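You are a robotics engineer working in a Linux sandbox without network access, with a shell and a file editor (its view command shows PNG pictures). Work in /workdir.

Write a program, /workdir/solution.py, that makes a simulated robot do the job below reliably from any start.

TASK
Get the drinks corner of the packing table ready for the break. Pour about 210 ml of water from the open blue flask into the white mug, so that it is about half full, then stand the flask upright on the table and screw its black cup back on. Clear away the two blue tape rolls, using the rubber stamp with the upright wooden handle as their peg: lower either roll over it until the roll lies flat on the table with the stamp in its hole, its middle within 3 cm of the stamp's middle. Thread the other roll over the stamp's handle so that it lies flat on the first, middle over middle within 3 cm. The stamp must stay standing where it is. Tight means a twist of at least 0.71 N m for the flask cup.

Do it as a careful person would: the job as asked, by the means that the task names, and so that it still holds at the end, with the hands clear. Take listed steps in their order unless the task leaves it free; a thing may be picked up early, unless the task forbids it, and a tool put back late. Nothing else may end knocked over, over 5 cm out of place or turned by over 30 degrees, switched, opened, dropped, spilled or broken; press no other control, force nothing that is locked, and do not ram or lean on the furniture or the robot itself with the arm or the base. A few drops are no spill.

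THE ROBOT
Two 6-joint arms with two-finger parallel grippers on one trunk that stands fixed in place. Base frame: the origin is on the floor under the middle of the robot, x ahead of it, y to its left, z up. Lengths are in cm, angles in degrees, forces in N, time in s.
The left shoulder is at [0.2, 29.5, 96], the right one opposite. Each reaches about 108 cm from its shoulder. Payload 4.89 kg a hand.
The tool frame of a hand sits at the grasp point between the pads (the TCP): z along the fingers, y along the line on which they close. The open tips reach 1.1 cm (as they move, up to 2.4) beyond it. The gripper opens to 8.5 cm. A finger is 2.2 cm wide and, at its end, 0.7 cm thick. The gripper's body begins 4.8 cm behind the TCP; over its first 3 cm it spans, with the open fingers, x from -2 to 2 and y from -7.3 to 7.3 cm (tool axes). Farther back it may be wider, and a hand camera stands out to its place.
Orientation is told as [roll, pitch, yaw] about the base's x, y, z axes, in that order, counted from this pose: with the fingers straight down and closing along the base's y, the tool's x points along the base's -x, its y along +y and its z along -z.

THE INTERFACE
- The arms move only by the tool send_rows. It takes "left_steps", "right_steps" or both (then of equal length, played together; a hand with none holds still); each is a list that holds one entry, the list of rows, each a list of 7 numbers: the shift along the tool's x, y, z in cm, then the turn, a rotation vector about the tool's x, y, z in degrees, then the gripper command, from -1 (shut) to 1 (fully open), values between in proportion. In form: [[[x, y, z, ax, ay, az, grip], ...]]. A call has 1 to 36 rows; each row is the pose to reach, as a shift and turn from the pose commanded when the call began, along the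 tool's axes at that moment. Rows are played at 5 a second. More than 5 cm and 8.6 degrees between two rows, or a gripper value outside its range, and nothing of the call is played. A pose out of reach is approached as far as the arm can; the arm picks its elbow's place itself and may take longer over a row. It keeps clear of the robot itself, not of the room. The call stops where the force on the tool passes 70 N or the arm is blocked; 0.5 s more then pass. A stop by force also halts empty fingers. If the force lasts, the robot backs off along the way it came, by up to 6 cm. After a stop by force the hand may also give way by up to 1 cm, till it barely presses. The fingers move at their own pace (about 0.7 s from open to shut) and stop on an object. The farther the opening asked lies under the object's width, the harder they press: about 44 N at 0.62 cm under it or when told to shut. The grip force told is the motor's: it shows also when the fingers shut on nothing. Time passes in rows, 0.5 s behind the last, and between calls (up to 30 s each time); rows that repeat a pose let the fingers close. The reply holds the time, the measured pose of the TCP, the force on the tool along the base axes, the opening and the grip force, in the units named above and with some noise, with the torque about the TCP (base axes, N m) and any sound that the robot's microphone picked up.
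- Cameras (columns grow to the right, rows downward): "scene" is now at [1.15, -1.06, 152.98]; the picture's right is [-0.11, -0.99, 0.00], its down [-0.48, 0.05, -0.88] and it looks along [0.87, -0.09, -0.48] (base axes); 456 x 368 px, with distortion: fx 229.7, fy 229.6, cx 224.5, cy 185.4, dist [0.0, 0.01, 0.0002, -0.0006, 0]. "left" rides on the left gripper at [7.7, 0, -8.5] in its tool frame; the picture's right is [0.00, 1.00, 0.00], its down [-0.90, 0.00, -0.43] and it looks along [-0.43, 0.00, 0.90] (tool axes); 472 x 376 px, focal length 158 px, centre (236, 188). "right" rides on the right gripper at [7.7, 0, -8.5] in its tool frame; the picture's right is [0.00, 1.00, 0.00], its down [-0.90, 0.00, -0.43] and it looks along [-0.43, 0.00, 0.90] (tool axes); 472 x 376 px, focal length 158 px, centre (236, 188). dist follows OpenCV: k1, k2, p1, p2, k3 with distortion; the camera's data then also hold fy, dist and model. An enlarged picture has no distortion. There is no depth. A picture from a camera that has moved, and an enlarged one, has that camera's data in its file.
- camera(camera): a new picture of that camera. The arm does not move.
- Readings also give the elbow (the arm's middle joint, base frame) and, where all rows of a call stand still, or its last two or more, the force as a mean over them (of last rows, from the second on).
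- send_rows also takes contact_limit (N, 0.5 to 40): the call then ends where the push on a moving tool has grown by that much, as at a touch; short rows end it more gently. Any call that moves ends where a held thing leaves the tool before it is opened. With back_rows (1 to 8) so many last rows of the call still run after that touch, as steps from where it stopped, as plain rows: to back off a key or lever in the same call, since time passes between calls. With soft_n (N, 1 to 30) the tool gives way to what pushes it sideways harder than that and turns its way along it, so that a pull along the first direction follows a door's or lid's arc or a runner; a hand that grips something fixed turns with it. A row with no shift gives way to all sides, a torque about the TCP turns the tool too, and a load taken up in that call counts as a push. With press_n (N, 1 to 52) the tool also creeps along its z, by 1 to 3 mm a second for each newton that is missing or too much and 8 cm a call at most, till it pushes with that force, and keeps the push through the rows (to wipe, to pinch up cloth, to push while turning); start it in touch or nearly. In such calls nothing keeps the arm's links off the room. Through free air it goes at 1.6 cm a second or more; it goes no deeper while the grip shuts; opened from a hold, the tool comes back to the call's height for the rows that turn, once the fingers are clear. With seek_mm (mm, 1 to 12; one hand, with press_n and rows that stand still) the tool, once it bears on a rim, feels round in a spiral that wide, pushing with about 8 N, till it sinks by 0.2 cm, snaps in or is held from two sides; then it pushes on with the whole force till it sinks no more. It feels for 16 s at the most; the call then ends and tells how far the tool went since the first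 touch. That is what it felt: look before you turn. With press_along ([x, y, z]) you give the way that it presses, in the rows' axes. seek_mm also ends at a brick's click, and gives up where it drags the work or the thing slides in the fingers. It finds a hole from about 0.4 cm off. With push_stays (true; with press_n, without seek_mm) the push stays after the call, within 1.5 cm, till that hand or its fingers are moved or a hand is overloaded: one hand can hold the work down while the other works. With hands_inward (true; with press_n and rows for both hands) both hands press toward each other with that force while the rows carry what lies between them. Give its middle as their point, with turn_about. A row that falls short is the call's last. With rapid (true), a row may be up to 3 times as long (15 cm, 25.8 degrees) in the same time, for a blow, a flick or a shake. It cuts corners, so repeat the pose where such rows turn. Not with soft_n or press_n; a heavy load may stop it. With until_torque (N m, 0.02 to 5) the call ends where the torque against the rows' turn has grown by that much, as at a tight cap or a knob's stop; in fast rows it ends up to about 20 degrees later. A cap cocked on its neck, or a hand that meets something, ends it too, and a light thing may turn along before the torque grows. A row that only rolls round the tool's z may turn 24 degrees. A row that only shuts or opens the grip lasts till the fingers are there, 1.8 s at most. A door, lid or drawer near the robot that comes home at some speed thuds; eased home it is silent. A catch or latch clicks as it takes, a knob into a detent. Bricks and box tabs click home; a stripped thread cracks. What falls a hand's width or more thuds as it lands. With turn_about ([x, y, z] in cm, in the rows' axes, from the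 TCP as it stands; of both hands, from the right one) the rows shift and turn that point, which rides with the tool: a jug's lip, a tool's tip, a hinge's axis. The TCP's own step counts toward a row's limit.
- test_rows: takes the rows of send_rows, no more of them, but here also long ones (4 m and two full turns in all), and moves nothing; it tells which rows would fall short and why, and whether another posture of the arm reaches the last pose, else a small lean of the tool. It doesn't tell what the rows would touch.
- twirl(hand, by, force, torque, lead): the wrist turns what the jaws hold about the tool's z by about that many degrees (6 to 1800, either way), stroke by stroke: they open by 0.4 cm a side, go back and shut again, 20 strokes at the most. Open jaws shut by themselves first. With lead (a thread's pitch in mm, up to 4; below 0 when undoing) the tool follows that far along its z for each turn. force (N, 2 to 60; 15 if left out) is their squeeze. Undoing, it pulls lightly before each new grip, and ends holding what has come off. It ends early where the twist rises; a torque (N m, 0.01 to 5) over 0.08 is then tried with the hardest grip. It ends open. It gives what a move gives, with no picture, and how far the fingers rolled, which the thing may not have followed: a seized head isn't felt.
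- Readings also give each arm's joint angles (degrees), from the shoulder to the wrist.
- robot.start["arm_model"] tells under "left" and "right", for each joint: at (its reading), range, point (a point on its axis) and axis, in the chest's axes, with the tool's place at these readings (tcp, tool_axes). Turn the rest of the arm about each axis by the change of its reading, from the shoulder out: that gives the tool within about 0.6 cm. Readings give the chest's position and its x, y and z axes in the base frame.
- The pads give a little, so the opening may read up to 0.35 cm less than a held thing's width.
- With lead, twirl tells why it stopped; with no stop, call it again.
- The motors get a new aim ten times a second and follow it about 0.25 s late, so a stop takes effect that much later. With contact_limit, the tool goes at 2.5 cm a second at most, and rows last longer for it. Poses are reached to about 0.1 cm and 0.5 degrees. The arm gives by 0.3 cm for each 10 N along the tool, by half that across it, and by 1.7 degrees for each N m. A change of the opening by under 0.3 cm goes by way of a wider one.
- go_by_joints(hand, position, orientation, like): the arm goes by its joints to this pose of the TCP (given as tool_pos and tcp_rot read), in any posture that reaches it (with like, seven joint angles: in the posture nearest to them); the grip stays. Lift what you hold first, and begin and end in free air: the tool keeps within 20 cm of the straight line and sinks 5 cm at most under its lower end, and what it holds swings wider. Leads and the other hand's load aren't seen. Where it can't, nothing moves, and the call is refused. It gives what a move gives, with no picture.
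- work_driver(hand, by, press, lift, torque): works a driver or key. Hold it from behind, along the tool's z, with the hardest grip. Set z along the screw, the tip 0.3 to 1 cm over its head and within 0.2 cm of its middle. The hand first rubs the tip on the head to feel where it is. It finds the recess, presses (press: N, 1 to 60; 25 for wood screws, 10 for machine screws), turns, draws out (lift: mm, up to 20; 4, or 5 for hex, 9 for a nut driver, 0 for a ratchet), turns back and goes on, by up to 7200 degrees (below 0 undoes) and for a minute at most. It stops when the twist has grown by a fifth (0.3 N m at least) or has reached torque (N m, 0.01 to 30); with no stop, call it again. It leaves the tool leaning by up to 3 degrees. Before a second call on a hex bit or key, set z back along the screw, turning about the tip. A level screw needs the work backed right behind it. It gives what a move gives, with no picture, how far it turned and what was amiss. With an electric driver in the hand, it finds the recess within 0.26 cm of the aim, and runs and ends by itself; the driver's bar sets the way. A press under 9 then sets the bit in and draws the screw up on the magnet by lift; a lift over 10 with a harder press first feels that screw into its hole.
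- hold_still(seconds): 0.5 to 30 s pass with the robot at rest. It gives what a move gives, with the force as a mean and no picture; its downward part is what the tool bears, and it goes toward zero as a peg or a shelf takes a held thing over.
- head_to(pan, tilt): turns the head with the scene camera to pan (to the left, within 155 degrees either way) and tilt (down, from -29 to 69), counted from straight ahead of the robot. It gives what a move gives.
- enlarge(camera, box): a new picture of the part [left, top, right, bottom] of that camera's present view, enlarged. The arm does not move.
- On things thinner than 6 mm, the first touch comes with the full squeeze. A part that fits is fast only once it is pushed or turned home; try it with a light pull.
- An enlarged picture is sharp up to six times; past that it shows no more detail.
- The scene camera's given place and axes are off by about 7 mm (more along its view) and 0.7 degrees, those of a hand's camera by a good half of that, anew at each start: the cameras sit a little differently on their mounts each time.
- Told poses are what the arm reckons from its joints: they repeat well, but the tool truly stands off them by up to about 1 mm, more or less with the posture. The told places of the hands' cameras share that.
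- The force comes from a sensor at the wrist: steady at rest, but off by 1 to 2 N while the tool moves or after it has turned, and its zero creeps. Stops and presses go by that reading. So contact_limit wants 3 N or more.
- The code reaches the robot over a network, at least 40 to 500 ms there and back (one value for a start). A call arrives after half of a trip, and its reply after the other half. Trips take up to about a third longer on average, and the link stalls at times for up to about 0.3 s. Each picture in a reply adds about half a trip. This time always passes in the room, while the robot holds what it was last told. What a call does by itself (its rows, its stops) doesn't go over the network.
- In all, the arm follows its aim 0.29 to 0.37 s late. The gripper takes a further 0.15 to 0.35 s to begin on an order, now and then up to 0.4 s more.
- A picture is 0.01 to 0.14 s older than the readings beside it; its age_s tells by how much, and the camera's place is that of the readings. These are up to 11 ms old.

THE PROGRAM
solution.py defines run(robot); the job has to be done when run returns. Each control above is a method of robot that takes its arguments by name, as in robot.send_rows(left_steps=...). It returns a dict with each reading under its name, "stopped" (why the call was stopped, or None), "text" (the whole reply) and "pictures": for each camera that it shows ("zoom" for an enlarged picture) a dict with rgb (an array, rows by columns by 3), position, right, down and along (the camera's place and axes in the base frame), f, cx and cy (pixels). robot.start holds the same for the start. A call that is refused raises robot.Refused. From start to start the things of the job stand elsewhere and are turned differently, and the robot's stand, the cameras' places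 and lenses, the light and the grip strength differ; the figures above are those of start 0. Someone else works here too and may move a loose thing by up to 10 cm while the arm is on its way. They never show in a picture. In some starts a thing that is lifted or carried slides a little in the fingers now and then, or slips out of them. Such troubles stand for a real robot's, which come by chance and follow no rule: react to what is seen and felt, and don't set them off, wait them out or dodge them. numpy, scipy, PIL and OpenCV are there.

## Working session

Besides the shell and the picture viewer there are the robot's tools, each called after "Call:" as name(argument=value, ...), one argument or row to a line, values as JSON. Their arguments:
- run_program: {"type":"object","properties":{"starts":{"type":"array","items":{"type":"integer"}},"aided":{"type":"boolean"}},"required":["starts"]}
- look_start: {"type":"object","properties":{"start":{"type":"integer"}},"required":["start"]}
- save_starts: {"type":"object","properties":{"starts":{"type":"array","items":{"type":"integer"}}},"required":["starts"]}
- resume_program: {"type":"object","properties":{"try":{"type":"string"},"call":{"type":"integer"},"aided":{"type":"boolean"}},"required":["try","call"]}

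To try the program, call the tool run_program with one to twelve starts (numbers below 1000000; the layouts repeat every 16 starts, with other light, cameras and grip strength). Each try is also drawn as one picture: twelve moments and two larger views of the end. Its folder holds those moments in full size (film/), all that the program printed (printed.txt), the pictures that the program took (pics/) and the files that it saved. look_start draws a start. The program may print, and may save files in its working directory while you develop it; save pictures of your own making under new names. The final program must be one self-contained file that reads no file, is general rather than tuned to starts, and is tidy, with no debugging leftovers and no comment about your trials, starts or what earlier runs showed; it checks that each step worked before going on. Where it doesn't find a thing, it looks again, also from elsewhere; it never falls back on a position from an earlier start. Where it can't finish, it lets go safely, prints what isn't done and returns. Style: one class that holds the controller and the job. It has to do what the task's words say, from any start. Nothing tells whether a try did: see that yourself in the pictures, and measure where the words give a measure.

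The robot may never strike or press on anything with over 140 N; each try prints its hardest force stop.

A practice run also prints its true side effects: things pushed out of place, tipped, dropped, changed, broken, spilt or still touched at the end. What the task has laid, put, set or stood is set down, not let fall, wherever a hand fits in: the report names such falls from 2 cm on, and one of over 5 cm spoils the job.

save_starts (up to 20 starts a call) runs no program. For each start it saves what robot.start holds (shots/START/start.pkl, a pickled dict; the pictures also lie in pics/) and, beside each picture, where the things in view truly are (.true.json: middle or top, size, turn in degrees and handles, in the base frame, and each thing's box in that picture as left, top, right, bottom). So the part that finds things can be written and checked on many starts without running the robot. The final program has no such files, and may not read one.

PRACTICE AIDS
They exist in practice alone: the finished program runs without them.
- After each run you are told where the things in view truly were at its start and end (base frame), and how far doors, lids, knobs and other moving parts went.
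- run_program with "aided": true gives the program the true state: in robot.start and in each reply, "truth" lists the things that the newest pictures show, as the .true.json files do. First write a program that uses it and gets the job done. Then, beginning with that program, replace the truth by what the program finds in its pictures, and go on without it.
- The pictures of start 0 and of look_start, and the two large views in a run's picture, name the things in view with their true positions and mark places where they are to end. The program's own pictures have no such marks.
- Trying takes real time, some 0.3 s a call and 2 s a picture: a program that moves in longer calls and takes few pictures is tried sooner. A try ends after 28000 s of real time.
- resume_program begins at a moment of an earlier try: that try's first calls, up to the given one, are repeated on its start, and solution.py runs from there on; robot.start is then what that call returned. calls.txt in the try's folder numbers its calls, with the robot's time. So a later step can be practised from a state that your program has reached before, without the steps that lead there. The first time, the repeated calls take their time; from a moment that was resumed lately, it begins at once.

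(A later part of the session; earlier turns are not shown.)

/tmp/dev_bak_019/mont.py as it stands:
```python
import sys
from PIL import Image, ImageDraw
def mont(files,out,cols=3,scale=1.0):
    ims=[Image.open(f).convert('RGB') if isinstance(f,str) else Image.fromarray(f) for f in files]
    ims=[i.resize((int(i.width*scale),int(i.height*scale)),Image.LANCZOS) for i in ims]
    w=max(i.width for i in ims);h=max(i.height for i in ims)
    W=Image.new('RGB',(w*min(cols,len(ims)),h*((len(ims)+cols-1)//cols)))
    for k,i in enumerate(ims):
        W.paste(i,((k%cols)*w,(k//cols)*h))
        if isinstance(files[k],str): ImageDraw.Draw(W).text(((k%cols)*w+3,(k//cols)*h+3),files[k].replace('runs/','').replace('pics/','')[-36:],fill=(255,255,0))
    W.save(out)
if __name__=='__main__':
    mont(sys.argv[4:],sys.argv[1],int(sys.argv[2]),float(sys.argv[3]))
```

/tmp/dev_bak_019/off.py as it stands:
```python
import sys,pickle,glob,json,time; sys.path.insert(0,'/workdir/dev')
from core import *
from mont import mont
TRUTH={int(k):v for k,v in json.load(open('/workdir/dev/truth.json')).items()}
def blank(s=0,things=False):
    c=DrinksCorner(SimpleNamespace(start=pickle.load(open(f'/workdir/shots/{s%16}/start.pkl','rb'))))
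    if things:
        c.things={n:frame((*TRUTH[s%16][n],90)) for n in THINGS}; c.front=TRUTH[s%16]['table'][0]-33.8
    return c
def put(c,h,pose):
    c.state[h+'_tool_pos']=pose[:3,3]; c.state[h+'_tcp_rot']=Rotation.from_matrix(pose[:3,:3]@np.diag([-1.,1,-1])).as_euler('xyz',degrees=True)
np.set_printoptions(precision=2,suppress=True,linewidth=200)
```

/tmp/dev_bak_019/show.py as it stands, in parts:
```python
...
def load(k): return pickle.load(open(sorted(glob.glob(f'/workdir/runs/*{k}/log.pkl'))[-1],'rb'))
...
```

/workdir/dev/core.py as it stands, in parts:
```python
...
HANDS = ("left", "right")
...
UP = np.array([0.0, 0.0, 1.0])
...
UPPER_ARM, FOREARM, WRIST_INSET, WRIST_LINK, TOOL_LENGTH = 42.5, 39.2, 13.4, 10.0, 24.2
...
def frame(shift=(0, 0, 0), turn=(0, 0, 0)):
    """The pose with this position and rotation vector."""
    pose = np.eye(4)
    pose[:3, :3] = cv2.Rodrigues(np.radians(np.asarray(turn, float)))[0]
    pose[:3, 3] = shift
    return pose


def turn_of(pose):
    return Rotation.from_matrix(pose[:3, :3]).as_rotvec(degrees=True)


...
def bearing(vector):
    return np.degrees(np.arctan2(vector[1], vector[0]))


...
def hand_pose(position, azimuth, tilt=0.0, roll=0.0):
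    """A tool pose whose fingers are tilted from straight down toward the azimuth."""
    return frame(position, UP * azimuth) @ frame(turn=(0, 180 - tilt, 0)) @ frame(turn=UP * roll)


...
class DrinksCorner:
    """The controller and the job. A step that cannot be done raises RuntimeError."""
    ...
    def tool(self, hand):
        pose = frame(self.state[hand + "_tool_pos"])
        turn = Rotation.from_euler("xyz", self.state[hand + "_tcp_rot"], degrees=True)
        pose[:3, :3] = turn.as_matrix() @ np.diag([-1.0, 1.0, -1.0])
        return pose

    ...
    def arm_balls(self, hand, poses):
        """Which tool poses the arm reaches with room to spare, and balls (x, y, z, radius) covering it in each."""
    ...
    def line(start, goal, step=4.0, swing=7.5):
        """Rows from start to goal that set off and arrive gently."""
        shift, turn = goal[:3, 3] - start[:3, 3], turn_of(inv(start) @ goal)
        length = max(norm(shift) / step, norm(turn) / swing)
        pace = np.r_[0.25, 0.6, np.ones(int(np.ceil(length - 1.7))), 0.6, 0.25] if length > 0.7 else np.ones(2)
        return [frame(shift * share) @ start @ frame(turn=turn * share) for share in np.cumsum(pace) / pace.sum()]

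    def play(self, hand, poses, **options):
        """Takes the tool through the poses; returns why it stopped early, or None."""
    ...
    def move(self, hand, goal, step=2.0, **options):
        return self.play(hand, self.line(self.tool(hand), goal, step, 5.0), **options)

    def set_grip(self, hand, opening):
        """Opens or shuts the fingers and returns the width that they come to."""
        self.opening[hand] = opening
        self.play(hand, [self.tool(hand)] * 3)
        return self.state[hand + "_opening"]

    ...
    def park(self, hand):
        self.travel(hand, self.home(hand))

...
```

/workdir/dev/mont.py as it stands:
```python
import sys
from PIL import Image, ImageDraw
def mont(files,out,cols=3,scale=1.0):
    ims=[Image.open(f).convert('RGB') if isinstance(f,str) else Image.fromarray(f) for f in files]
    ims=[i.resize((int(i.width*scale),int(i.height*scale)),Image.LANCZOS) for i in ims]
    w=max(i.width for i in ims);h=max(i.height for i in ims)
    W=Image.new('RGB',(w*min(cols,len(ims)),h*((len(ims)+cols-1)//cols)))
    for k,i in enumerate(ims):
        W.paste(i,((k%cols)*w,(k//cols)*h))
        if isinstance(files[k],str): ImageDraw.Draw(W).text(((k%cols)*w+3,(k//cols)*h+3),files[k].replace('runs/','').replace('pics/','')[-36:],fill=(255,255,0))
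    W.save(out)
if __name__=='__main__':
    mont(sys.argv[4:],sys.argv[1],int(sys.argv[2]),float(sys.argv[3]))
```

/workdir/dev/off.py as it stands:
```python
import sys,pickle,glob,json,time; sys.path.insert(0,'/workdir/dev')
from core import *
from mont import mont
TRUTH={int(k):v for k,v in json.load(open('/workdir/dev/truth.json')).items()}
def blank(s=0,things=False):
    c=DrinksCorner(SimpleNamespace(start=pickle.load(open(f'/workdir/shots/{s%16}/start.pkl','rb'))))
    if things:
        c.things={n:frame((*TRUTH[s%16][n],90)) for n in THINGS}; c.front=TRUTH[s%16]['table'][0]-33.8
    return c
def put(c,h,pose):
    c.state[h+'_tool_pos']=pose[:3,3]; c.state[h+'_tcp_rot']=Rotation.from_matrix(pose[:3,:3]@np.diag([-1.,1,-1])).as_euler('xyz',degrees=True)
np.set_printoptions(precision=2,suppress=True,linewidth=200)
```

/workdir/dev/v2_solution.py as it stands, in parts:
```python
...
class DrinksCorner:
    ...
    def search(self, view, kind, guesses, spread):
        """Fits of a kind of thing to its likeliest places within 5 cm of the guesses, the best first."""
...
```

View /tmp/m.png

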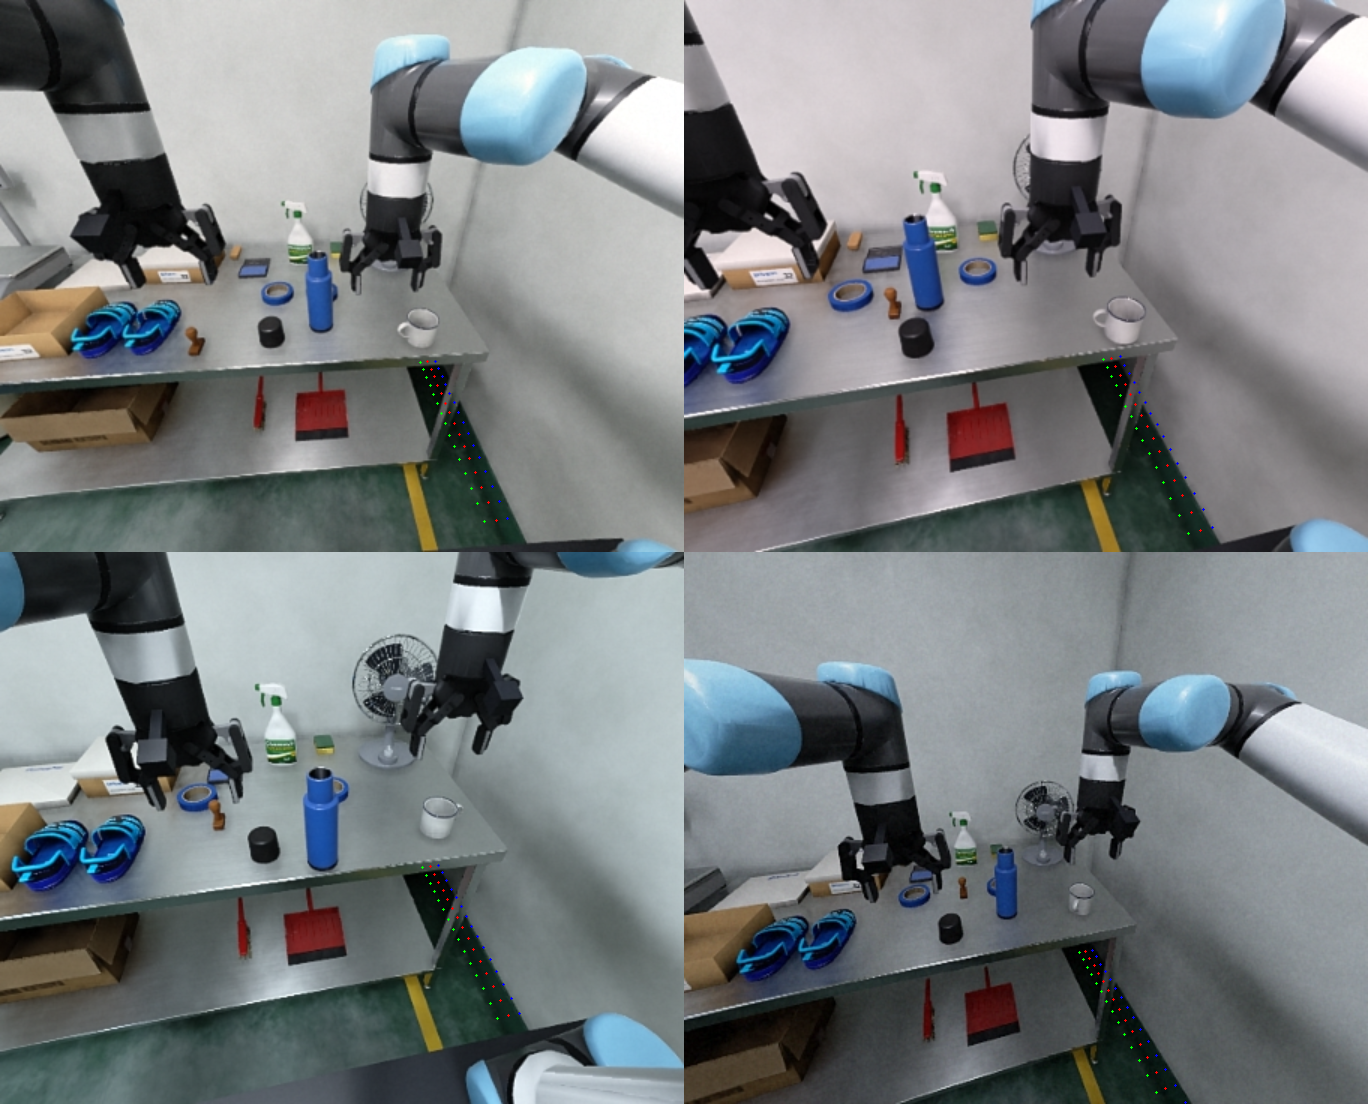

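```bash
cd /workdir; cat runs/025_start800005/printed.txt; echo; cat runs/024_start456789/printed.txt; sed -n 196,206p runs/024_start456789/calls.txt | cut -c1-600; echo; sed -n 205,216p runs/024_start800005/calls.txt | cut -c1-700
```

```text
time: 200.1
left_tool_pos: [34.89, 49.89, 130.24]
left_tcp_rot: [0.2, 0.0, 0.0]
left_force: [-0.1, 0.1, 0.5]
left_mean force: [-0.13, 0.24, 0.32]
left_torque: [-0.03, -0.02, -0.02]
left_opening: 8.52
left_gripper_force: 0.1
left_joint angles: [-41.7, -23.9, 0.0, 84.0, 60.2, 90.1, -41.7]
left_elbow: [-6.4, 30.01, 134.9]
right_tool_pos: [70.22, -16.89, 101.55]
right_tcp_rot: [0.4, -62.0, -43.2]
right_force: [0.5, -0.9, -0.4]
right_mean force: [0.4, -0.37, -0.5]
right_torque: [0.04, -0.02, 0.05]
right_opening: 8.52
right_gripper_force: 0.0
right_joint angles: [26.9, 31.8, 0.0, 97.3, 162.2, 145.9, 52.0]
right_elbow: [25.7, -31.2, 132.1]
chest position: [0.01, -0.02, 96.0]
chest axes: [[1.0, 0.0, 0.0], [0.0, 1.0, 0.0], [0.0, 0.0, 1.0]]
head pan, tilt: [-0.1, 38.0]
back right hand would fall short: row 1, 2, 3, 4 (row 1: the arm would meet the robot's body; short by 0.4 cm and 0.0 degrees; no clear posture reaches the last pose from here; it does with the tool turned by [4.0, 11.0, -9.0] degrees about the base axes) ['stopped', 'right hand would fall short', 'pictures']
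fwd every row is in reach ['stopped', 'every row is in reach', 'pictures']
up right hand would fall short: row 2, 3, 4 (row 2: the arm would meet the robot's body; short by 1.4 cm and 0.0 degrees; no clear posture reaches the last pose from here; it does with the tool turned by [4.0, 11.0, -9.0] degrees about the base axes) ['stopped', 'right hand would fall short', 'pictures']
yawL every row is in reach ['stopped', 'every row is in reach', 'pictures']
home every row is in reach ['stopped', 'every row is in reach', 'pictures']

While trying to stand the flask on the table: the right arm did not get through (stopped in row 11 (right hand): the arm was blocked (forearm on something outside); the commanded pose is now the measured one).
Done: about 214 ml are in the mug, the cup is on the flask with 1.09 N m, and both rolls lie round the stamp.
196 189.2 s enlarge
197 189.4 s enlarge
198 189.7 s enlarge
199 190.0 s enlarge
200 190.2 s enlarge
201 194.2 s send_rows
202 195.3 s hold_still
203 195.4 s camera
204 195.7 s enlarge
205 195.9 s enlarge
206 196.2 s enlarge

205 189.6 s send_rows
206 193.4 s send_rows
207 194.8 s send_rows
208 196.6 s send_rows
209 198.6 s send_rows
210 198.7 s camera
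211 198.9 s enlarge
212 200.2 s send_rows
213 201.3 s hold_still
214 202.4 s send_rows
215 203.5 s hold_still
216 204.5 s send_rows
```

```bash
cd /workdir; cat > solution.py <<'E'
import sys,pickle; sys.path.insert(0,'/workdir/dev')
from core import *
def run(robot):
    c=DrinksCorner(robot); rng=np.random.default_rng(int(robot.start['left_tool_pos'][0]*100)); out=[]
    for h in HANDS: c.park(h)
    for i in range(260):
        h=HANDS[i%4>0]; sg=1 if h=='right' else -1; t=c.tool(h)
        tilt=rng.choice([62,62,45,20]); p=np.array([rng.uniform(45,90),sg*rng.uniform(-45,35),rng.choice([101.5,rng.uniform(95,140)])])
        o=bearing(p-c.base[h]); d=rng.choice([-1,-1,1])*sg
        P=[hand_pose(p,o+d*s,tilt) for s in np.linspace(0,100,35)]
        if not c.arm_balls(h,np.array(P[:1]))[0][0]: continue
        try:
            r=robot.test_rows(**{h+'_steps':[[np.r_[s[:3,3],turn_of(s),1].tolist() for s in inv(t)@np.array(P)]]}); out.append((h,tilt,d,P,r['text']))
        except robot.Refused as e: print(e)
    pickle.dump(out,open('map.pkl','wb'))
    h='right'; c.set_grip(h,0)
    g=hand_pose((58,-62,115),-60,75); c.play(h,c.line(c.tool(h),g)); print(c.state['text'])
    print(c.move(h,frame((0,-32,0))@g,step=.5,contact_limit=4)); print(c.state['text'])
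    c.move(h,g)
E
```

```text
(no output)
```

Call:
run_program(
  starts=[21,19],
  aided=true,
)

```text
start 21: the program ran to its end; ended at 30 s after 240 calls; force stops 0; side effects: none; picture: runs/027_start21/film.png
truly, at the start (base frame, cm): vacuum flask middle [67.9, 0.3, 102.6], turned -177.0 degrees; enamel mug middle [59.7, -27.2, 94.0], turned 102.0 degrees; packing table top top [87.8, 48.0, 90.0], turned -90.0 degrees; masking tape middle [84.5, 15.7, 91.2], turned 14.0 degrees; masking tape middle [83.5, -0.3, 91.2], turned 176.0 degrees; flask cup middle [63.0, 15.0, 93.3], turned 180.0 degrees; rubber stamp middle [60.8, 36.1, 93.9], turned 180.0 degrees
truly, at the end (base frame, cm): vacuum flask middle [67.9, 0.3, 102.6], turned -177.0 degrees; enamel mug middle [59.7, -27.2, 94.0], turned 102.0 degrees; packing table top top [87.8, 48.0, 90.0], turned -90.0 degrees; masking tape middle [84.5, 15.7, 91.2], turned 14.0 degrees; masking tape middle [83.5, -0.3, 91.2], turned 176.0 degrees
time: 24.7
left_tool_pos: [34.93, 50.03, 130.07]
left_tcp_rot: [0.0, 0.0, -0.1]
left_force: [-0.2, 0.0, 0.5]
left_torque: [0.01, -0.02, -0.02]
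left_opening: 8.51
left_gripper_force: 0.0
left_joint angles: [-42.0, -23.9, 0.0, 84.3, 60.4, 90.0, -42.1]
left_elbow: [-6.3, 29.89, 134.88]
right_tool_pos: [58.0, -61.91, 115.0]
right_tcp_rot: [0.3, -74.9, -60.2]
right_force: [0.4, -2.8, 2.8]
right_torque: [0.42, 0.19, -0.02]
right_opening: 0.0
right_gripper_force: 18.0
right_joint angles: [-19.0, 7.4, 0.0, 124.6, 202.3, 129.2, 12.8]
right_elbow: [11.4, -43.1, 138.11]
right joints allow a turn about the tool's z of: [160.0, -180.0]
chest position: [0.01, -0.02, 96.01]
chest axes: [[1.0, 0.0001, 0.0], [-0.0001, 1.0, 0.0], [0.0, 0.0, 1.0]]
head pan, tilt: [0.2, 40.9]
stopped in row 15 (right hand): the force on the tool changed by as much as was asked; the commanded pose now lies on the row's line, as far along as the tool got
time: 28.2
left_tool_pos: [34.94, 50.03, 130.06]
left_tcp_rot: [0.0, 0.0, -0.1]
left_force: [-0.1, 0.1, 0.5]
left_torque: [0.0, -0.02, 0.0]
left_opening: 8.51
left_gripper_force: 0.1
left_joint angles: [-42.0, -23.9, 0.0, 84.2, 60.4, 90.0, -42.1]
left_elbow: [-6.31, 30.0, 134.89]
right_tool_pos: [58.04, -67.57, 115.01]
right_tcp_rot: [0.3, -75.1, -60.3]
right_force: [0.4, 1.0, 0.4]
right_torque: [0.02, 0.04, -0.04]
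right_opening: 0.0
right_gripper_force: 16.9
right_joint angles: [-26.8, 8.5, 0.0, 123.6, 204.4, 121.9, 9.7]
right_elbow: [11.9, -44.19, 137.99]
right joints allow a turn about the tool's z of: [160.0, -180.0]
chest position: [0.01, -0.02, 96.01]
chest axes: [[1.0, -0.0001, -0.0001], [0.0001, 1.0, -0.0001], [0.0001, 0.0001, 1.0]]
head pan, tilt: [0.2, 40.9]
stopped in row 15 (right hand): the force on the tool changed by as much as was asked; the commanded pose now lies on the row's line, as far along as the tool got

start 19: the program ran to its end; ended at 37 s after 234 calls; force stops 0; side effects: none; picture: runs/027_start19/film.png
truly, at the start (base frame, cm): vacuum flask middle [57.8, -9.0, 102.6], turned 8.0 degrees; enamel mug middle [64.3, -42.6, 94.0], turned -82.0 degrees; packing table top top [87.8, 38.0, 90.0], turned -90.0 degrees; masking tape middle [89.1, 24.3, 91.2], turned -4.0 degrees; masking tape middle [85.9, -15.6, 91.2], turned 70.0 degrees; flask cup middle [63.0, 5.0, 93.3], turned 180.0 degrees
truly, at the end (base frame, cm): vacuum flask middle [57.8, -9.0, 102.6], turned 8.0 degrees; enamel mug middle [64.3, -42.6, 94.0], turned -82.0 degrees; packing table top top [87.8, 38.0, 90.0], turned -90.0 degrees; masking tape middle [89.1, 24.3, 91.2], turned -4.0 degrees; masking tape middle [85.9, -15.6, 91.2], turned 70.0 degrees
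time: 26.7
left_tool_pos: [34.97, 50.07, 129.98]
left_tcp_rot: [0.0, -0.1, 0.0]
left_force: [0.0, -0.1, 0.1]
left_torque: [0.01, -0.01, 0.0]
left_opening: 8.51
left_gripper_force: 0.1
left_joint angles: [-42.0, -23.9, 0.0, 84.4, 60.6, 90.0, -42.0]
left_elbow: [-6.28, 29.91, 134.79]
right_tool_pos: [57.91, -61.96, 114.95]
right_tcp_rot: [-0.2, -75.0, -59.7]
right_force: [-4.2, 0.3, -1.1]
right_torque: [0.02, -0.26, 0.58]
right_opening: 0.0
right_gripper_force: 20.5
right_joint angles: [-19.1, 7.5, 0.0, 124.7, 202.7, 129.2, 12.5]
right_elbow: [11.5, -43.11, 138.1]
right joints allow a turn about the tool's z of: [160.0, -180.0]
chest position: [0.01, 0.01, 96.0]
chest axes: [[1.0, 0.0001, 0.0], [-0.0001, 1.0, 0.0], [0.0, 0.0, 1.0]]
head pan, tilt: [-11.7, 42.3]
stopped in row 35 (right hand): the force on the tool changed by as much as was asked; the commanded pose now lies on the row's line, as far along as the tool got
time: 34.2
left_tool_pos: [34.98, 50.07, 129.97]
left_tcp_rot: [0.0, -0.1, 0.0]
left_force: [0.0, 0.0, 0.2]
left_torque: [0.0, -0.02, 0.01]
left_opening: 8.51
left_gripper_force: 0.0
left_joint angles: [-42.0, -23.9, 0.0, 84.4, 60.6, 90.0, -42.0]
left_elbow: [-6.27, 29.91, 134.9]
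right_tool_pos: [58.03, -77.56, 114.93]
right_tcp_rot: [-0.4, -75.0, -59.5]
right_force: [0.7, 1.4, 0.6]
right_torque: [0.1, 0.07, -0.01]
right_opening: 0.0
right_gripper_force: 20.3
right_joint angles: [-38.9, 12.1, 0.0, 119.4, 205.5, 110.3, 5.6]
right_elbow: [13.4, -47.0, 137.6]
right joints allow a turn about the tool's z of: [170.0, -180.0]
chest position: [0.01, 0.01, 96.0]
chest axes: [[1.0, 0.0, 0.0], [0.0, 1.0, -0.0001], [0.0, 0.0001, 1.0]]
head pan, tilt: [-11.7, 42.3]
stopped in row 35 (right hand): the force on the tool changed by as much as was asked; the commanded pose now lies on the row's line, as far along as the tool got
```

```bash
cd /workdir/dev; cat > t11.py <<'E'
from off import *
import re,collections
c=blank(5)
def geo(h,P):
    base,inward=c.base[h],-np.sign(c.base[h][1]); P=np.array(P)
    tx,tz=P[:,:3,0],P[:,:3,2]; w=P[:,:3,3]-TOOL_LENGTH*tz-base
    r=np.maximum(norm(w[:,:2],axis=1),WRIST_INSET); az=np.arctan2(w[:,1],w[:,0])-inward*np.arcsin(WRIST_INSET/r)
    ah=np.c_[np.cos(az),np.sin(az),0*az]; side=np.cross(UP,ah); link=np.cross(tz,side); link/=norm(link,axis=1)[:,None]
    end=w-10*link-inward*WRIST_INSET*side; span=norm(end,axis=1)
    rise=np.arctan2(end[:,2],(end*ah).sum(1))+np.arccos(np.clip((UPPER_ARM**2+span**2-FOREARM**2)/(2*UPPER_ARM*span),-1,1))
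    el=UPPER_ARM*(np.cos(rise)[:,None]*ah+np.sin(rise)[:,None]*UP); fo=(end-el)/FOREARM
    j5=np.degrees(np.arctan2((np.cross(link,fo)*side).sum(1),(fo*link).sum(1)))+90
    j6=np.degrees(np.arccos(inward*(tz*side).sum(1)))
    return np.c_[inward*np.degrees(az),90-np.degrees(rise),span,j5,j6]
D=[d for f in glob.glob('../runs/027*/map.pkl') for d in pickle.load(open(f,'rb'))]
if __name__=='__main__':
  why=collections.Counter(); rows=[]
  for h,tilt,d,P,text in D:
    ok=c.arm_balls(h,np.array(P))[0]; m=re.search(r'\(row (\d+): ([^;]*);',text)
    if not m: why[text[:40]]+=1; continue
    k=int(m[1])-1; why[m[2],bool(ok[:k+1].all())]+=1
    if ok[:k+1].all(): rows.append((h,tilt,d,k,P[k][:3,3].round(),geo(h,P)[k].round(),m[2][:30],re.search(r'row ([\d, ]+)',text)[1][-12:]))
  print(why)
  for r in sorted(rows,key=lambda r:r[5][3]): print(*r)
E
python3 t11.py
```

```text
Counter({'every row is in reach': 196, ("the arm would meet the robot's body", True): 138, ('joint 3 at its end (1 is at the shoulder)', False): 124, ("the arm would meet the robot's body", False): 4})
right 62 -1 24 [ 60.  13. 137.] [ 51.  38.  79.  93. 149.] the arm would meet the robot's  33, 34, 35 
right 62 -1 24 [ 77. -12. 137.] [ 29.  38.  79.  93. 149.] the arm would meet the robot's  33, 34, 35 
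left 62 1 24 [ 62.  12. 139.] [ 35.  16.  71.  98. 149.] the arm would meet the robot's  33, 34, 35 
left 62 1 24 [ 83.  25. 132.] [ 18.  39.  78.  99. 149.] the arm would meet the robot's  33, 34, 35 
right 62 -1 24 [ 60.   3. 136.] [ 46.  25.  74. 101. 149.] the arm would meet the robot's  33, 34, 35 
left 62 1 24 [ 55. -23. 128.] [ 58.  41.  77. 104. 149.] the arm would meet the robot's  33, 34, 35 
right 62 -1 23 [ 55. -32. 138.] [ 20.  -4.  61. 104. 149.] the arm would meet the robot's  33, 34, 35 
right 62 -1 24 [ 79. -26. 132.] [ 18.  31.  74. 105. 149.] the arm would meet the robot's  33, 34, 35 
right 62 -1 24 [ 73.   1. 128.] [ 38.  38.  76. 106. 149.] the arm would meet the robot's  33, 34, 35 
left 62 1 24 [ 78. -10. 117.] [ 41.  56.  79. 109. 149.] the arm would meet the robot's  33, 34, 35 
right 62 -1 24 [ 84. -45. 127.] [  3.  34.  74. 110. 149.] the arm would meet the robot's  33, 34, 35 
right 62 -1 23 [ 55. -42. 132.] [  9.  -7.  55. 112. 149.] the arm would meet the robot's  33, 34, 35 
right 62 -1 23 [ 64. -39. 134.] [ 11.   5.  62. 112. 148.] the arm would meet the robot's  33, 34, 35 
right 62 -1 24 [ 83. -23. 124.] [ 19.  37.  74. 112. 149.] the arm would meet the robot's  33, 34, 35 
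right 62 -1 24 [ 68.  26. 109.] [ 52.  64.  80. 114. 149.] the arm would meet the robot's  33, 34, 35 
right 62 -1 23 [ 71. -12. 130.] [ 30.  24.  70. 115. 148.] the arm would meet the robot's  33, 34, 35 
left 62 1 24 [ 79.  -3. 116.] [ 37.  49.  76. 116. 149.] the arm would meet the robot's  33, 34, 35 
right 62 -1 24 [ 85.   3. 108.] [ 34.  61.  79. 117. 149.] the arm would meet the robot's  33, 34, 35 
right 62 -1 23 [ 53. -22. 129.] [ 31.  -4.  54. 118. 149.] the arm would meet the robot's  33, 34, 35 
left 62 1 23 [ 68.  16. 130.] [ 29.  17.  66. 118. 148.] the arm would meet the robot's  33, 34, 35 
right 62 -1 23 [ 46.  -5. 129.] [ 50.   1.  56. 119. 149.] the arm would meet the robot's  33, 34, 35 
right 62 -1 24 [ 76.  18. 103.] [ 45.  65.  79. 122. 149.] the arm would meet the robot's  33, 34, 35 
right 62 -1 23 [ 55.  14. 124.] [ 54.  28.  69. 123. 148.] the arm would meet the robot's  33, 34, 35 
right 62 -1 24 [ 75.  10. 110.] [ 42.  51.  75. 124. 149.] the arm would meet the robot's  33, 34, 35 
left 62 1 24 [ 76. -21.  95.] [ 46.  74.  80. 124. 149.] the arm would meet the robot's  33, 34, 35 
right 62 -1 23 [ 60.  18. 118.] [ 53.  38.  71. 126. 147.] the arm would meet the robot's  33, 34, 35 
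right 62 -1 22 [ 51. -21. 127.] [ 33.  -6.  51. 126. 148.] the arm would meet the robot's  33, 34, 35 
right 62 -1 24 [ 76.  16. 102.] [ 44.  63.  77. 126. 149.] the arm would meet the robot's  33, 34, 35 
right 62 -1 24 [ 85.   0. 103.] [ 33.  58.  76. 127. 149.] the arm would meet the robot's  33, 34, 35 
left 62 1 24 [ 61. -28. 102.] [ 56.  58.  75. 129. 149.] the arm would meet the robot's  33, 34, 35 
right 62 -1 22 [ 45. -13. 125.] [ 44.  -7.  49. 129. 148.] the arm would meet the robot's  33, 34, 35 
right 62 -1 24 [ 90. -11. 102.] [ 25.  59.  75. 130. 149.] the arm would meet the robot's  33, 34, 35 
right 62 -1 24 [ 76.  13. 102.] [ 43.  58.  75. 130. 149.] the arm would meet the robot's  33, 34, 35 
left 62 1 24 [ 85.   1. 102.] [ 32.  58.  75. 131. 149.] the arm would meet the robot's  33, 34, 35 
left 62 1 24 [ 64. -24. 102.] [ 54.  57.  74. 131. 149.] the arm would meet the robot's  33, 34, 35 
right 62 -1 24 [70. 20. 99.] [ 49.  60.  75. 132. 149.] the arm would meet the robot's  33, 34, 35 
left 62 1 24 [ 47. -30. 107.] [ 65.  46.  70. 132. 149.] the arm would meet the robot's  33, 34, 35 
right 62 -1 23 [ 65.   6. 116.] [ 44.  32.  66. 133. 148.] the arm would meet the robot's  33, 34, 35 
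right 62 -1 23 [ 64. -39. 120.] [ 11.   7.  53. 133. 148.] the arm would meet the robot's  33, 34, 35 
left 62 1 23 [ 66.  42. 120.] [  7.  10.  54. 133. 148.] the arm would meet the robot's  33, 34, 35 
left 62 1 24 [ 81.  -1. 102.] [ 34.  54.  73. 133. 149.] the arm would meet the robot's  33, 34, 35 
left 62 1 23 [ 77.  20. 116.] [ 22.  30.  65. 134. 148.] the arm would meet the robot's  33, 34, 35 
right 62 -1 24 [ 87. -12. 102.] [ 25.  54.  72. 134. 149.] the arm would meet the robot's  33, 34, 35 
right 62 -1 23 [ 65.  -2. 116.] [ 40.  26.  62. 135. 148.] the arm would meet the robot's  33, 34, 35 
right 62 -1 24 [ 89. -20. 102.] [ 20.  53.  72. 135. 149.] the arm would meet the robot's  33, 34, 35 
right 62 -1 24 [ 84.  -9. 102.] [ 28.  51.  71. 136. 149.] the arm would meet the robot's  33, 34, 35 
left 62 1 24 [ 89.  28. 102.] [ 15.  51.  71. 136. 149.] the arm would meet the robot's  33, 34, 35 
right 62 -1 24 [ 69.  14. 102.] [ 47.  51.  71. 136. 149.] the arm would meet the robot's  33, 34, 35 
left 62 1 24 [ 57. -26. 102.] [ 58.  51.  71. 136. 149.] the arm would meet the robot's  33, 34, 35 
right 62 -1 23 [ 53.  -3. 117.] [ 46.  12.  54. 137. 148.] the arm would meet the robot's  33, 34, 35 
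right 62 -1 24 [ 86. -12. 100.] [ 26.  53.  71. 137. 149.] the arm would meet the robot's  33, 34, 35 
left 62 1 24 [ 74.  -7. 102.] [ 41.  50.  70. 137. 149.] the arm would meet the robot's  33, 34, 35 
right 62 -1 24 [ 76.   3. 102.] [ 38.  50.  70. 137. 149.] the arm would meet the robot's  33, 34, 35 
right 62 -1 24 [ 71.  10. 102.] [ 44.  50.  70. 137. 149.] the arm would meet the robot's  33, 34, 35 
left 62 1 24 [ 63. -17. 102.] [ 51.  49.  69. 138. 149.] the arm would meet the robot's  33, 34, 35 
right 62 -1 24 [ 63.  18. 102.] [ 51.  49.  69. 138. 149.] the arm would meet the robot's  33, 34, 35 
right 62 -1 24 [ 87. -41. 102.] [  6.  47.  68. 139. 149.] the arm would meet the robot's  33, 34, 35 
left 62 1 24 [ 65. -14. 102.] [ 49.  47.  68. 140. 149.] the arm would meet the robot's  33, 34, 35 
left 62 1 23 [ 51.  20. 114.] [ 34.   0.  44. 140. 149.] the arm would meet the robot's  33, 34, 35 
left 62 1 24 [ 54. -22. 102.] [ 58.  46.  67. 140. 149.] the arm would meet the robot's  33, 34, 35 
right 62 -1 24 [ 52.  23. 102.] [ 60.  45.  66. 141. 149.] the arm would meet the robot's  33, 34, 35 
right 62 -1 24 [ 76.  -5. 102.] [ 33.  45.  66. 141. 149.] the arm would meet the robot's  33, 34, 35 
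right 62 -1 24 [ 61.  17. 102.] [ 52.  46.  67. 141. 149.] the arm would meet the robot's  33, 34, 35 
left 62 1 23 [ 73.  16. 111.] [ 27.  29.  61. 141. 148.] the arm would meet the robot's  33, 34, 35 
right 62 -1 24 [ 52.  24. 102.] [ 61.  46.  67. 141. 149.] the arm would meet the robot's  33, 34, 35 
right 62 -1 24 [ 52.  23. 102.] [ 60.  45.  66. 141. 149.] the arm would meet the robot's  33, 34, 35 
right 62 -1 24 [ 69.   6. 102.] [ 43.  44.  66. 142. 149.] the arm would meet the robot's  33, 34, 35 
right 62 -1 24 [ 69.   4. 102.] [ 42.  43.  65. 142. 149.] the arm would meet the robot's  33, 34, 35 
right 62 -1 24 [ 79. -10. 102.] [ 29.  44.  66. 142. 149.] the arm would meet the robot's  33, 34, 35 
right 62 -1 24 [ 58.  17. 102.] [ 54.  43.  65. 142. 149.] the arm would meet the robot's  33, 34, 35 
right 62 -1 24 [ 61.  13. 102.] [ 50.  42.  64. 143. 149.] the arm would meet the robot's  33, 34, 35 
right 62 -1 24 [ 78. -12. 102.] [ 28.  42.  64. 143. 149.] the arm would meet the robot's  33, 34, 35 
right 62 -1 23 [ 84. -25. 105.] [ 17.  43.  67. 143. 147.] the arm would meet the robot's  33, 34, 35 
left 62 1 24 [ 81.  28. 103.] [ 16.  40.  63. 143. 149.] the arm would meet the robot's  33, 34, 35 
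right 62 -1 24 [ 86. -30.  99.] [ 14.  48.  67. 143. 149.] the arm would meet the robot's  33, 34, 35 
right 62 -1 24 [ 65.   6. 102.] [ 45.  41.  63. 144. 149.] the arm would meet the robot's  33, 34, 35 
right 62 -1 23 [ 51. -21. 111.] [ 34.   1.  41. 145. 149.] the arm would meet the robot's  33, 34, 35 
right 62 -1 23 [ 80. -17. 105.] [ 24.  40.  65. 145. 148.] the arm would meet the robot's  33, 34, 35 
right 62 -1 22 [ 54. -41. 114.] [ 10.  -3.  41. 145. 148.] the arm would meet the robot's  33, 34, 35 
left 62 1 24 [ 72.   6. 102.] [ 34.  39.  62. 145. 149.] the arm would meet the robot's  33, 34, 35 
right 62 -1 24 [71.  1. 98.] [ 39.  45.  64. 147. 149.] the arm would meet the robot's  33, 34, 35 
left 62 1 23 [ 73.  26. 108.] [ 19.  26.  56. 147. 148.] the arm would meet the robot's  33, 34, 35 
right 62 -1 24 [ 47.  19. 102.] [ 62.  37.  60. 147. 149.] the arm would meet the robot's  33, 34, 35 
left 62 1 23 [ 84.  38. 102.] [  8.  42.  64. 149. 148.] the arm would meet the robot's  33, 34, 35 
right 62 -1 23 [ 49.  20. 103.] [ 61.  37.  61. 149. 148.] the arm would meet the robot's  33, 34, 35 
right 62 -1 23 [ 83. -35. 102.] [ 10.  41.  63. 150. 148.] the arm would meet the robot's  33, 34, 35 
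right 62 -1 23 [ 82. -34. 102.] [ 11.  40.  62. 150. 148.] the arm would meet the robot's  33, 34, 35 
left 62 1 23 [ 61.  -9. 102.] [ 49.  39.  61. 151. 148.] the arm would meet the robot's  33, 34, 35 
right 62 -1 23 [ 75. -14. 102.] [ 27.  39.  61. 151. 148.] the arm would meet the robot's  33, 34, 35 
left 62 1 23 [ 79.  28. 102.] [ 17.  38.  60. 152. 148.] the arm would meet the robot's  33, 34, 35 
right 62 -1 23 [ 78. -30. 102.] [ 15.  36.  58. 153. 148.] the arm would meet the robot's  33, 34, 35 
right 62 -1 23 [ 79. -36. 102.] [ 10.  36.  59. 153. 148.] the arm would meet the robot's  33, 34, 35 
right 62 -1 23 [ 71.  -9. 102.] [ 32.  37.  59. 153. 148.] the arm would meet the robot's  33, 34, 35 
right 62 -1 23 [ 72. -15. 102.] [ 27.  35.  58. 154. 148.] the arm would meet the robot's  33, 34, 35 
right 62 -1 23 [ 66.  -4. 102.] [ 39.  34.  57. 154. 148.] the arm would meet the robot's  33, 34, 35 
right 62 -1 23 [ 61.   4. 102.] [ 46.  35.  58. 154. 148.] the arm would meet the robot's  33, 34, 35 
left 62 1 23 [ 51. -11. 102.] [ 55.  33.  56. 155. 148.] the arm would meet the robot's  33, 34, 35 
right 62 -1 23 [ 70. -16. 102.] [ 28.  33.  55. 155. 148.] the arm would meet the robot's  33, 34, 35 
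right 62 -1 23 [ 75. -41. 102.] [  7.  32.  55. 156. 148.] the arm would meet the robot's  33, 34, 35 
right 62 -1 23 [ 70. -17. 102.] [ 27.  32.  55. 156. 148.] the arm would meet the robot's  33, 34, 35 
left 62 1 23 [ 75.  41. 102.] [  7.  32.  55. 156. 148.] the arm would meet the robot's  33, 34, 35 
right 62 -1 23 [ 61.  -6. 102.] [ 40.  29.  52. 157. 148.] the arm would meet the robot's  33, 34, 35 
right 62 -1 23 [ 58.   0. 102.] [ 45.  30.  53. 157. 148.] the arm would meet the robot's  33, 34, 35 
right 62 -1 23 [ 67. -15. 102.] [ 30.  30.  53. 157. 148.] the arm would meet the robot's  33, 34, 35 
right 62 -1 23 [ 59.  -3. 102.] [ 43.  28.  52. 157. 148.] the arm would meet the robot's  33, 34, 35 
right 62 -1 23 [ 70. -40. 102.] [  9.  27.  50. 158. 148.] the arm would meet the robot's  33, 34, 35 
right 62 -1 23 [ 45.   9. 102.] [ 59.  28.  51. 158. 148.] the arm would meet the robot's  33, 34, 35 
right 62 -1 23 [ 58.  -5. 102.] [ 42.  27.  50. 158. 148.] the arm would meet the robot's  33, 34, 35 
right 62 -1 23 [ 66. -20. 102.] [ 27.  26.  50. 158. 148.] the arm would meet the robot's  33, 34, 35 
right 62 -1 23 [ 68. -22. 102.] [ 24.  28.  51. 158. 148.] the arm would meet the robot's  33, 34, 35 
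right 62 -1 23 [ 63. -14. 102.] [ 33.  26.  49. 159. 148.] the arm would meet the robot's  33, 34, 35 
right 62 -1 23 [ 47.   4. 102.] [ 55.  24.  48. 159. 148.] the arm would meet the robot's  33, 34, 35 
right 62 -1 23 [ 62. -14. 102.] [ 33.  26.  49. 159. 148.] the arm would meet the robot's  33, 34, 35 
right 62 -1 23 [ 65. -25. 102.] [ 23.  24.  48. 159. 148.] the arm would meet the robot's  33, 34, 35 
right 62 -1 23 [ 46.   5. 102.] [ 57.  24.  48. 159. 148.] the arm would meet the robot's  33, 34, 35 
right 62 -1 23 [ 61. -11. 102.] [ 36.  26.  49. 159. 148.] the arm would meet the robot's  33, 34, 35 
right 62 -1 23 [ 46.   3. 102.] [ 55.  23.  47. 160. 148.] the arm would meet the robot's  33, 34, 35 
right 62 -1 23 [ 61. -20. 102.] [ 29.  22.  46. 160. 148.] the arm would meet the robot's  33, 34, 35 
left 62 1 23 [ 65.  36. 102.] [ 13.  22.  46. 160. 148.] the arm would meet the robot's  33, 34, 35 
right 62 -1 24 [ 70. -42.  95.] [  6.  33.  51. 160. 149.] the arm would meet the robot's  33, 34, 35 
left 62 1 23 [ 57.  10. 102.] [ 38.  23.  47. 160. 148.] the arm would meet the robot's  33, 34, 35 
right 62 -1 23 [ 66. -42. 102.] [  7.  22.  46. 160. 148.] the arm would meet the robot's  33, 34, 35 
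left 62 1 23 [ 61.  18. 102.] [ 31.  22.  46. 160. 148.] the arm would meet the robot's  33, 34, 35 
left 62 1 23 [ 60.  26. 102.] [ 24.  19.  43. 161. 149.] the arm would meet the robot's  33, 34, 35 
right 62 -1 23 [ 59. -23. 102.] [ 27.  19.  43. 161. 149.] the arm would meet the robot's  33, 34, 35 
right 62 -1 23 [ 58. -21. 102.] [ 29.  19.  43. 161. 149.] the arm would meet the robot's  33, 34, 35 
right 62 -1 23 [ 55. -14. 102.] [ 37.  19.  43. 161. 149.] the arm would meet the robot's  33, 34, 35 
left 62 1 23 [ 58.  22. 102.] [ 28.  18.  43. 161. 149.] the arm would meet the robot's  33, 34, 35 
right 62 -1 23 [ 62. -38. 102.] [ 11.  18.  43. 161. 149.] the arm would meet the robot's  33, 34, 35 
right 62 -1 23 [ 49.  -7. 102.] [ 47.  18.  42. 161. 149.] the arm would meet the robot's  33, 34, 35 
right 62 -1 23 [ 59. -34. 102.] [ 16.  15.  40. 162. 149.] the arm would meet the robot's  33, 34, 35 
right 62 -1 23 [ 57. -27. 102.] [ 24.  15.  40. 162. 149.] the arm would meet the robot's  33, 34, 35 
right 62 -1 23 [ 53. -26. 102.] [ 28.  11.  37. 162. 149.] the arm would meet the robot's  33, 34, 35 
left 62 1 23 [ 56.  31. 102.] [ 20.  13.  38. 162. 149.] the arm would meet the robot's  33, 34, 35 
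right 62 -1 23 [ 55. -35. 102.] [ 17.  12.  37. 162. 149.] the arm would meet the robot's  33, 34, 35 
left 62 1 23 [ 55.  26. 102.] [ 26.  14.  39. 162. 149.] the arm would meet the robot's  33, 34, 35 
right 62 -1 23 [ 56. -40. 102.] [ 11.  11.  37. 162. 149.] the arm would meet the robot's  33, 34, 35 
right 62 -1 23 [ 53. -24.  97.] [ 30.  18.  37. 169. 149.] the arm would meet the robot's  33, 34, 35 
```

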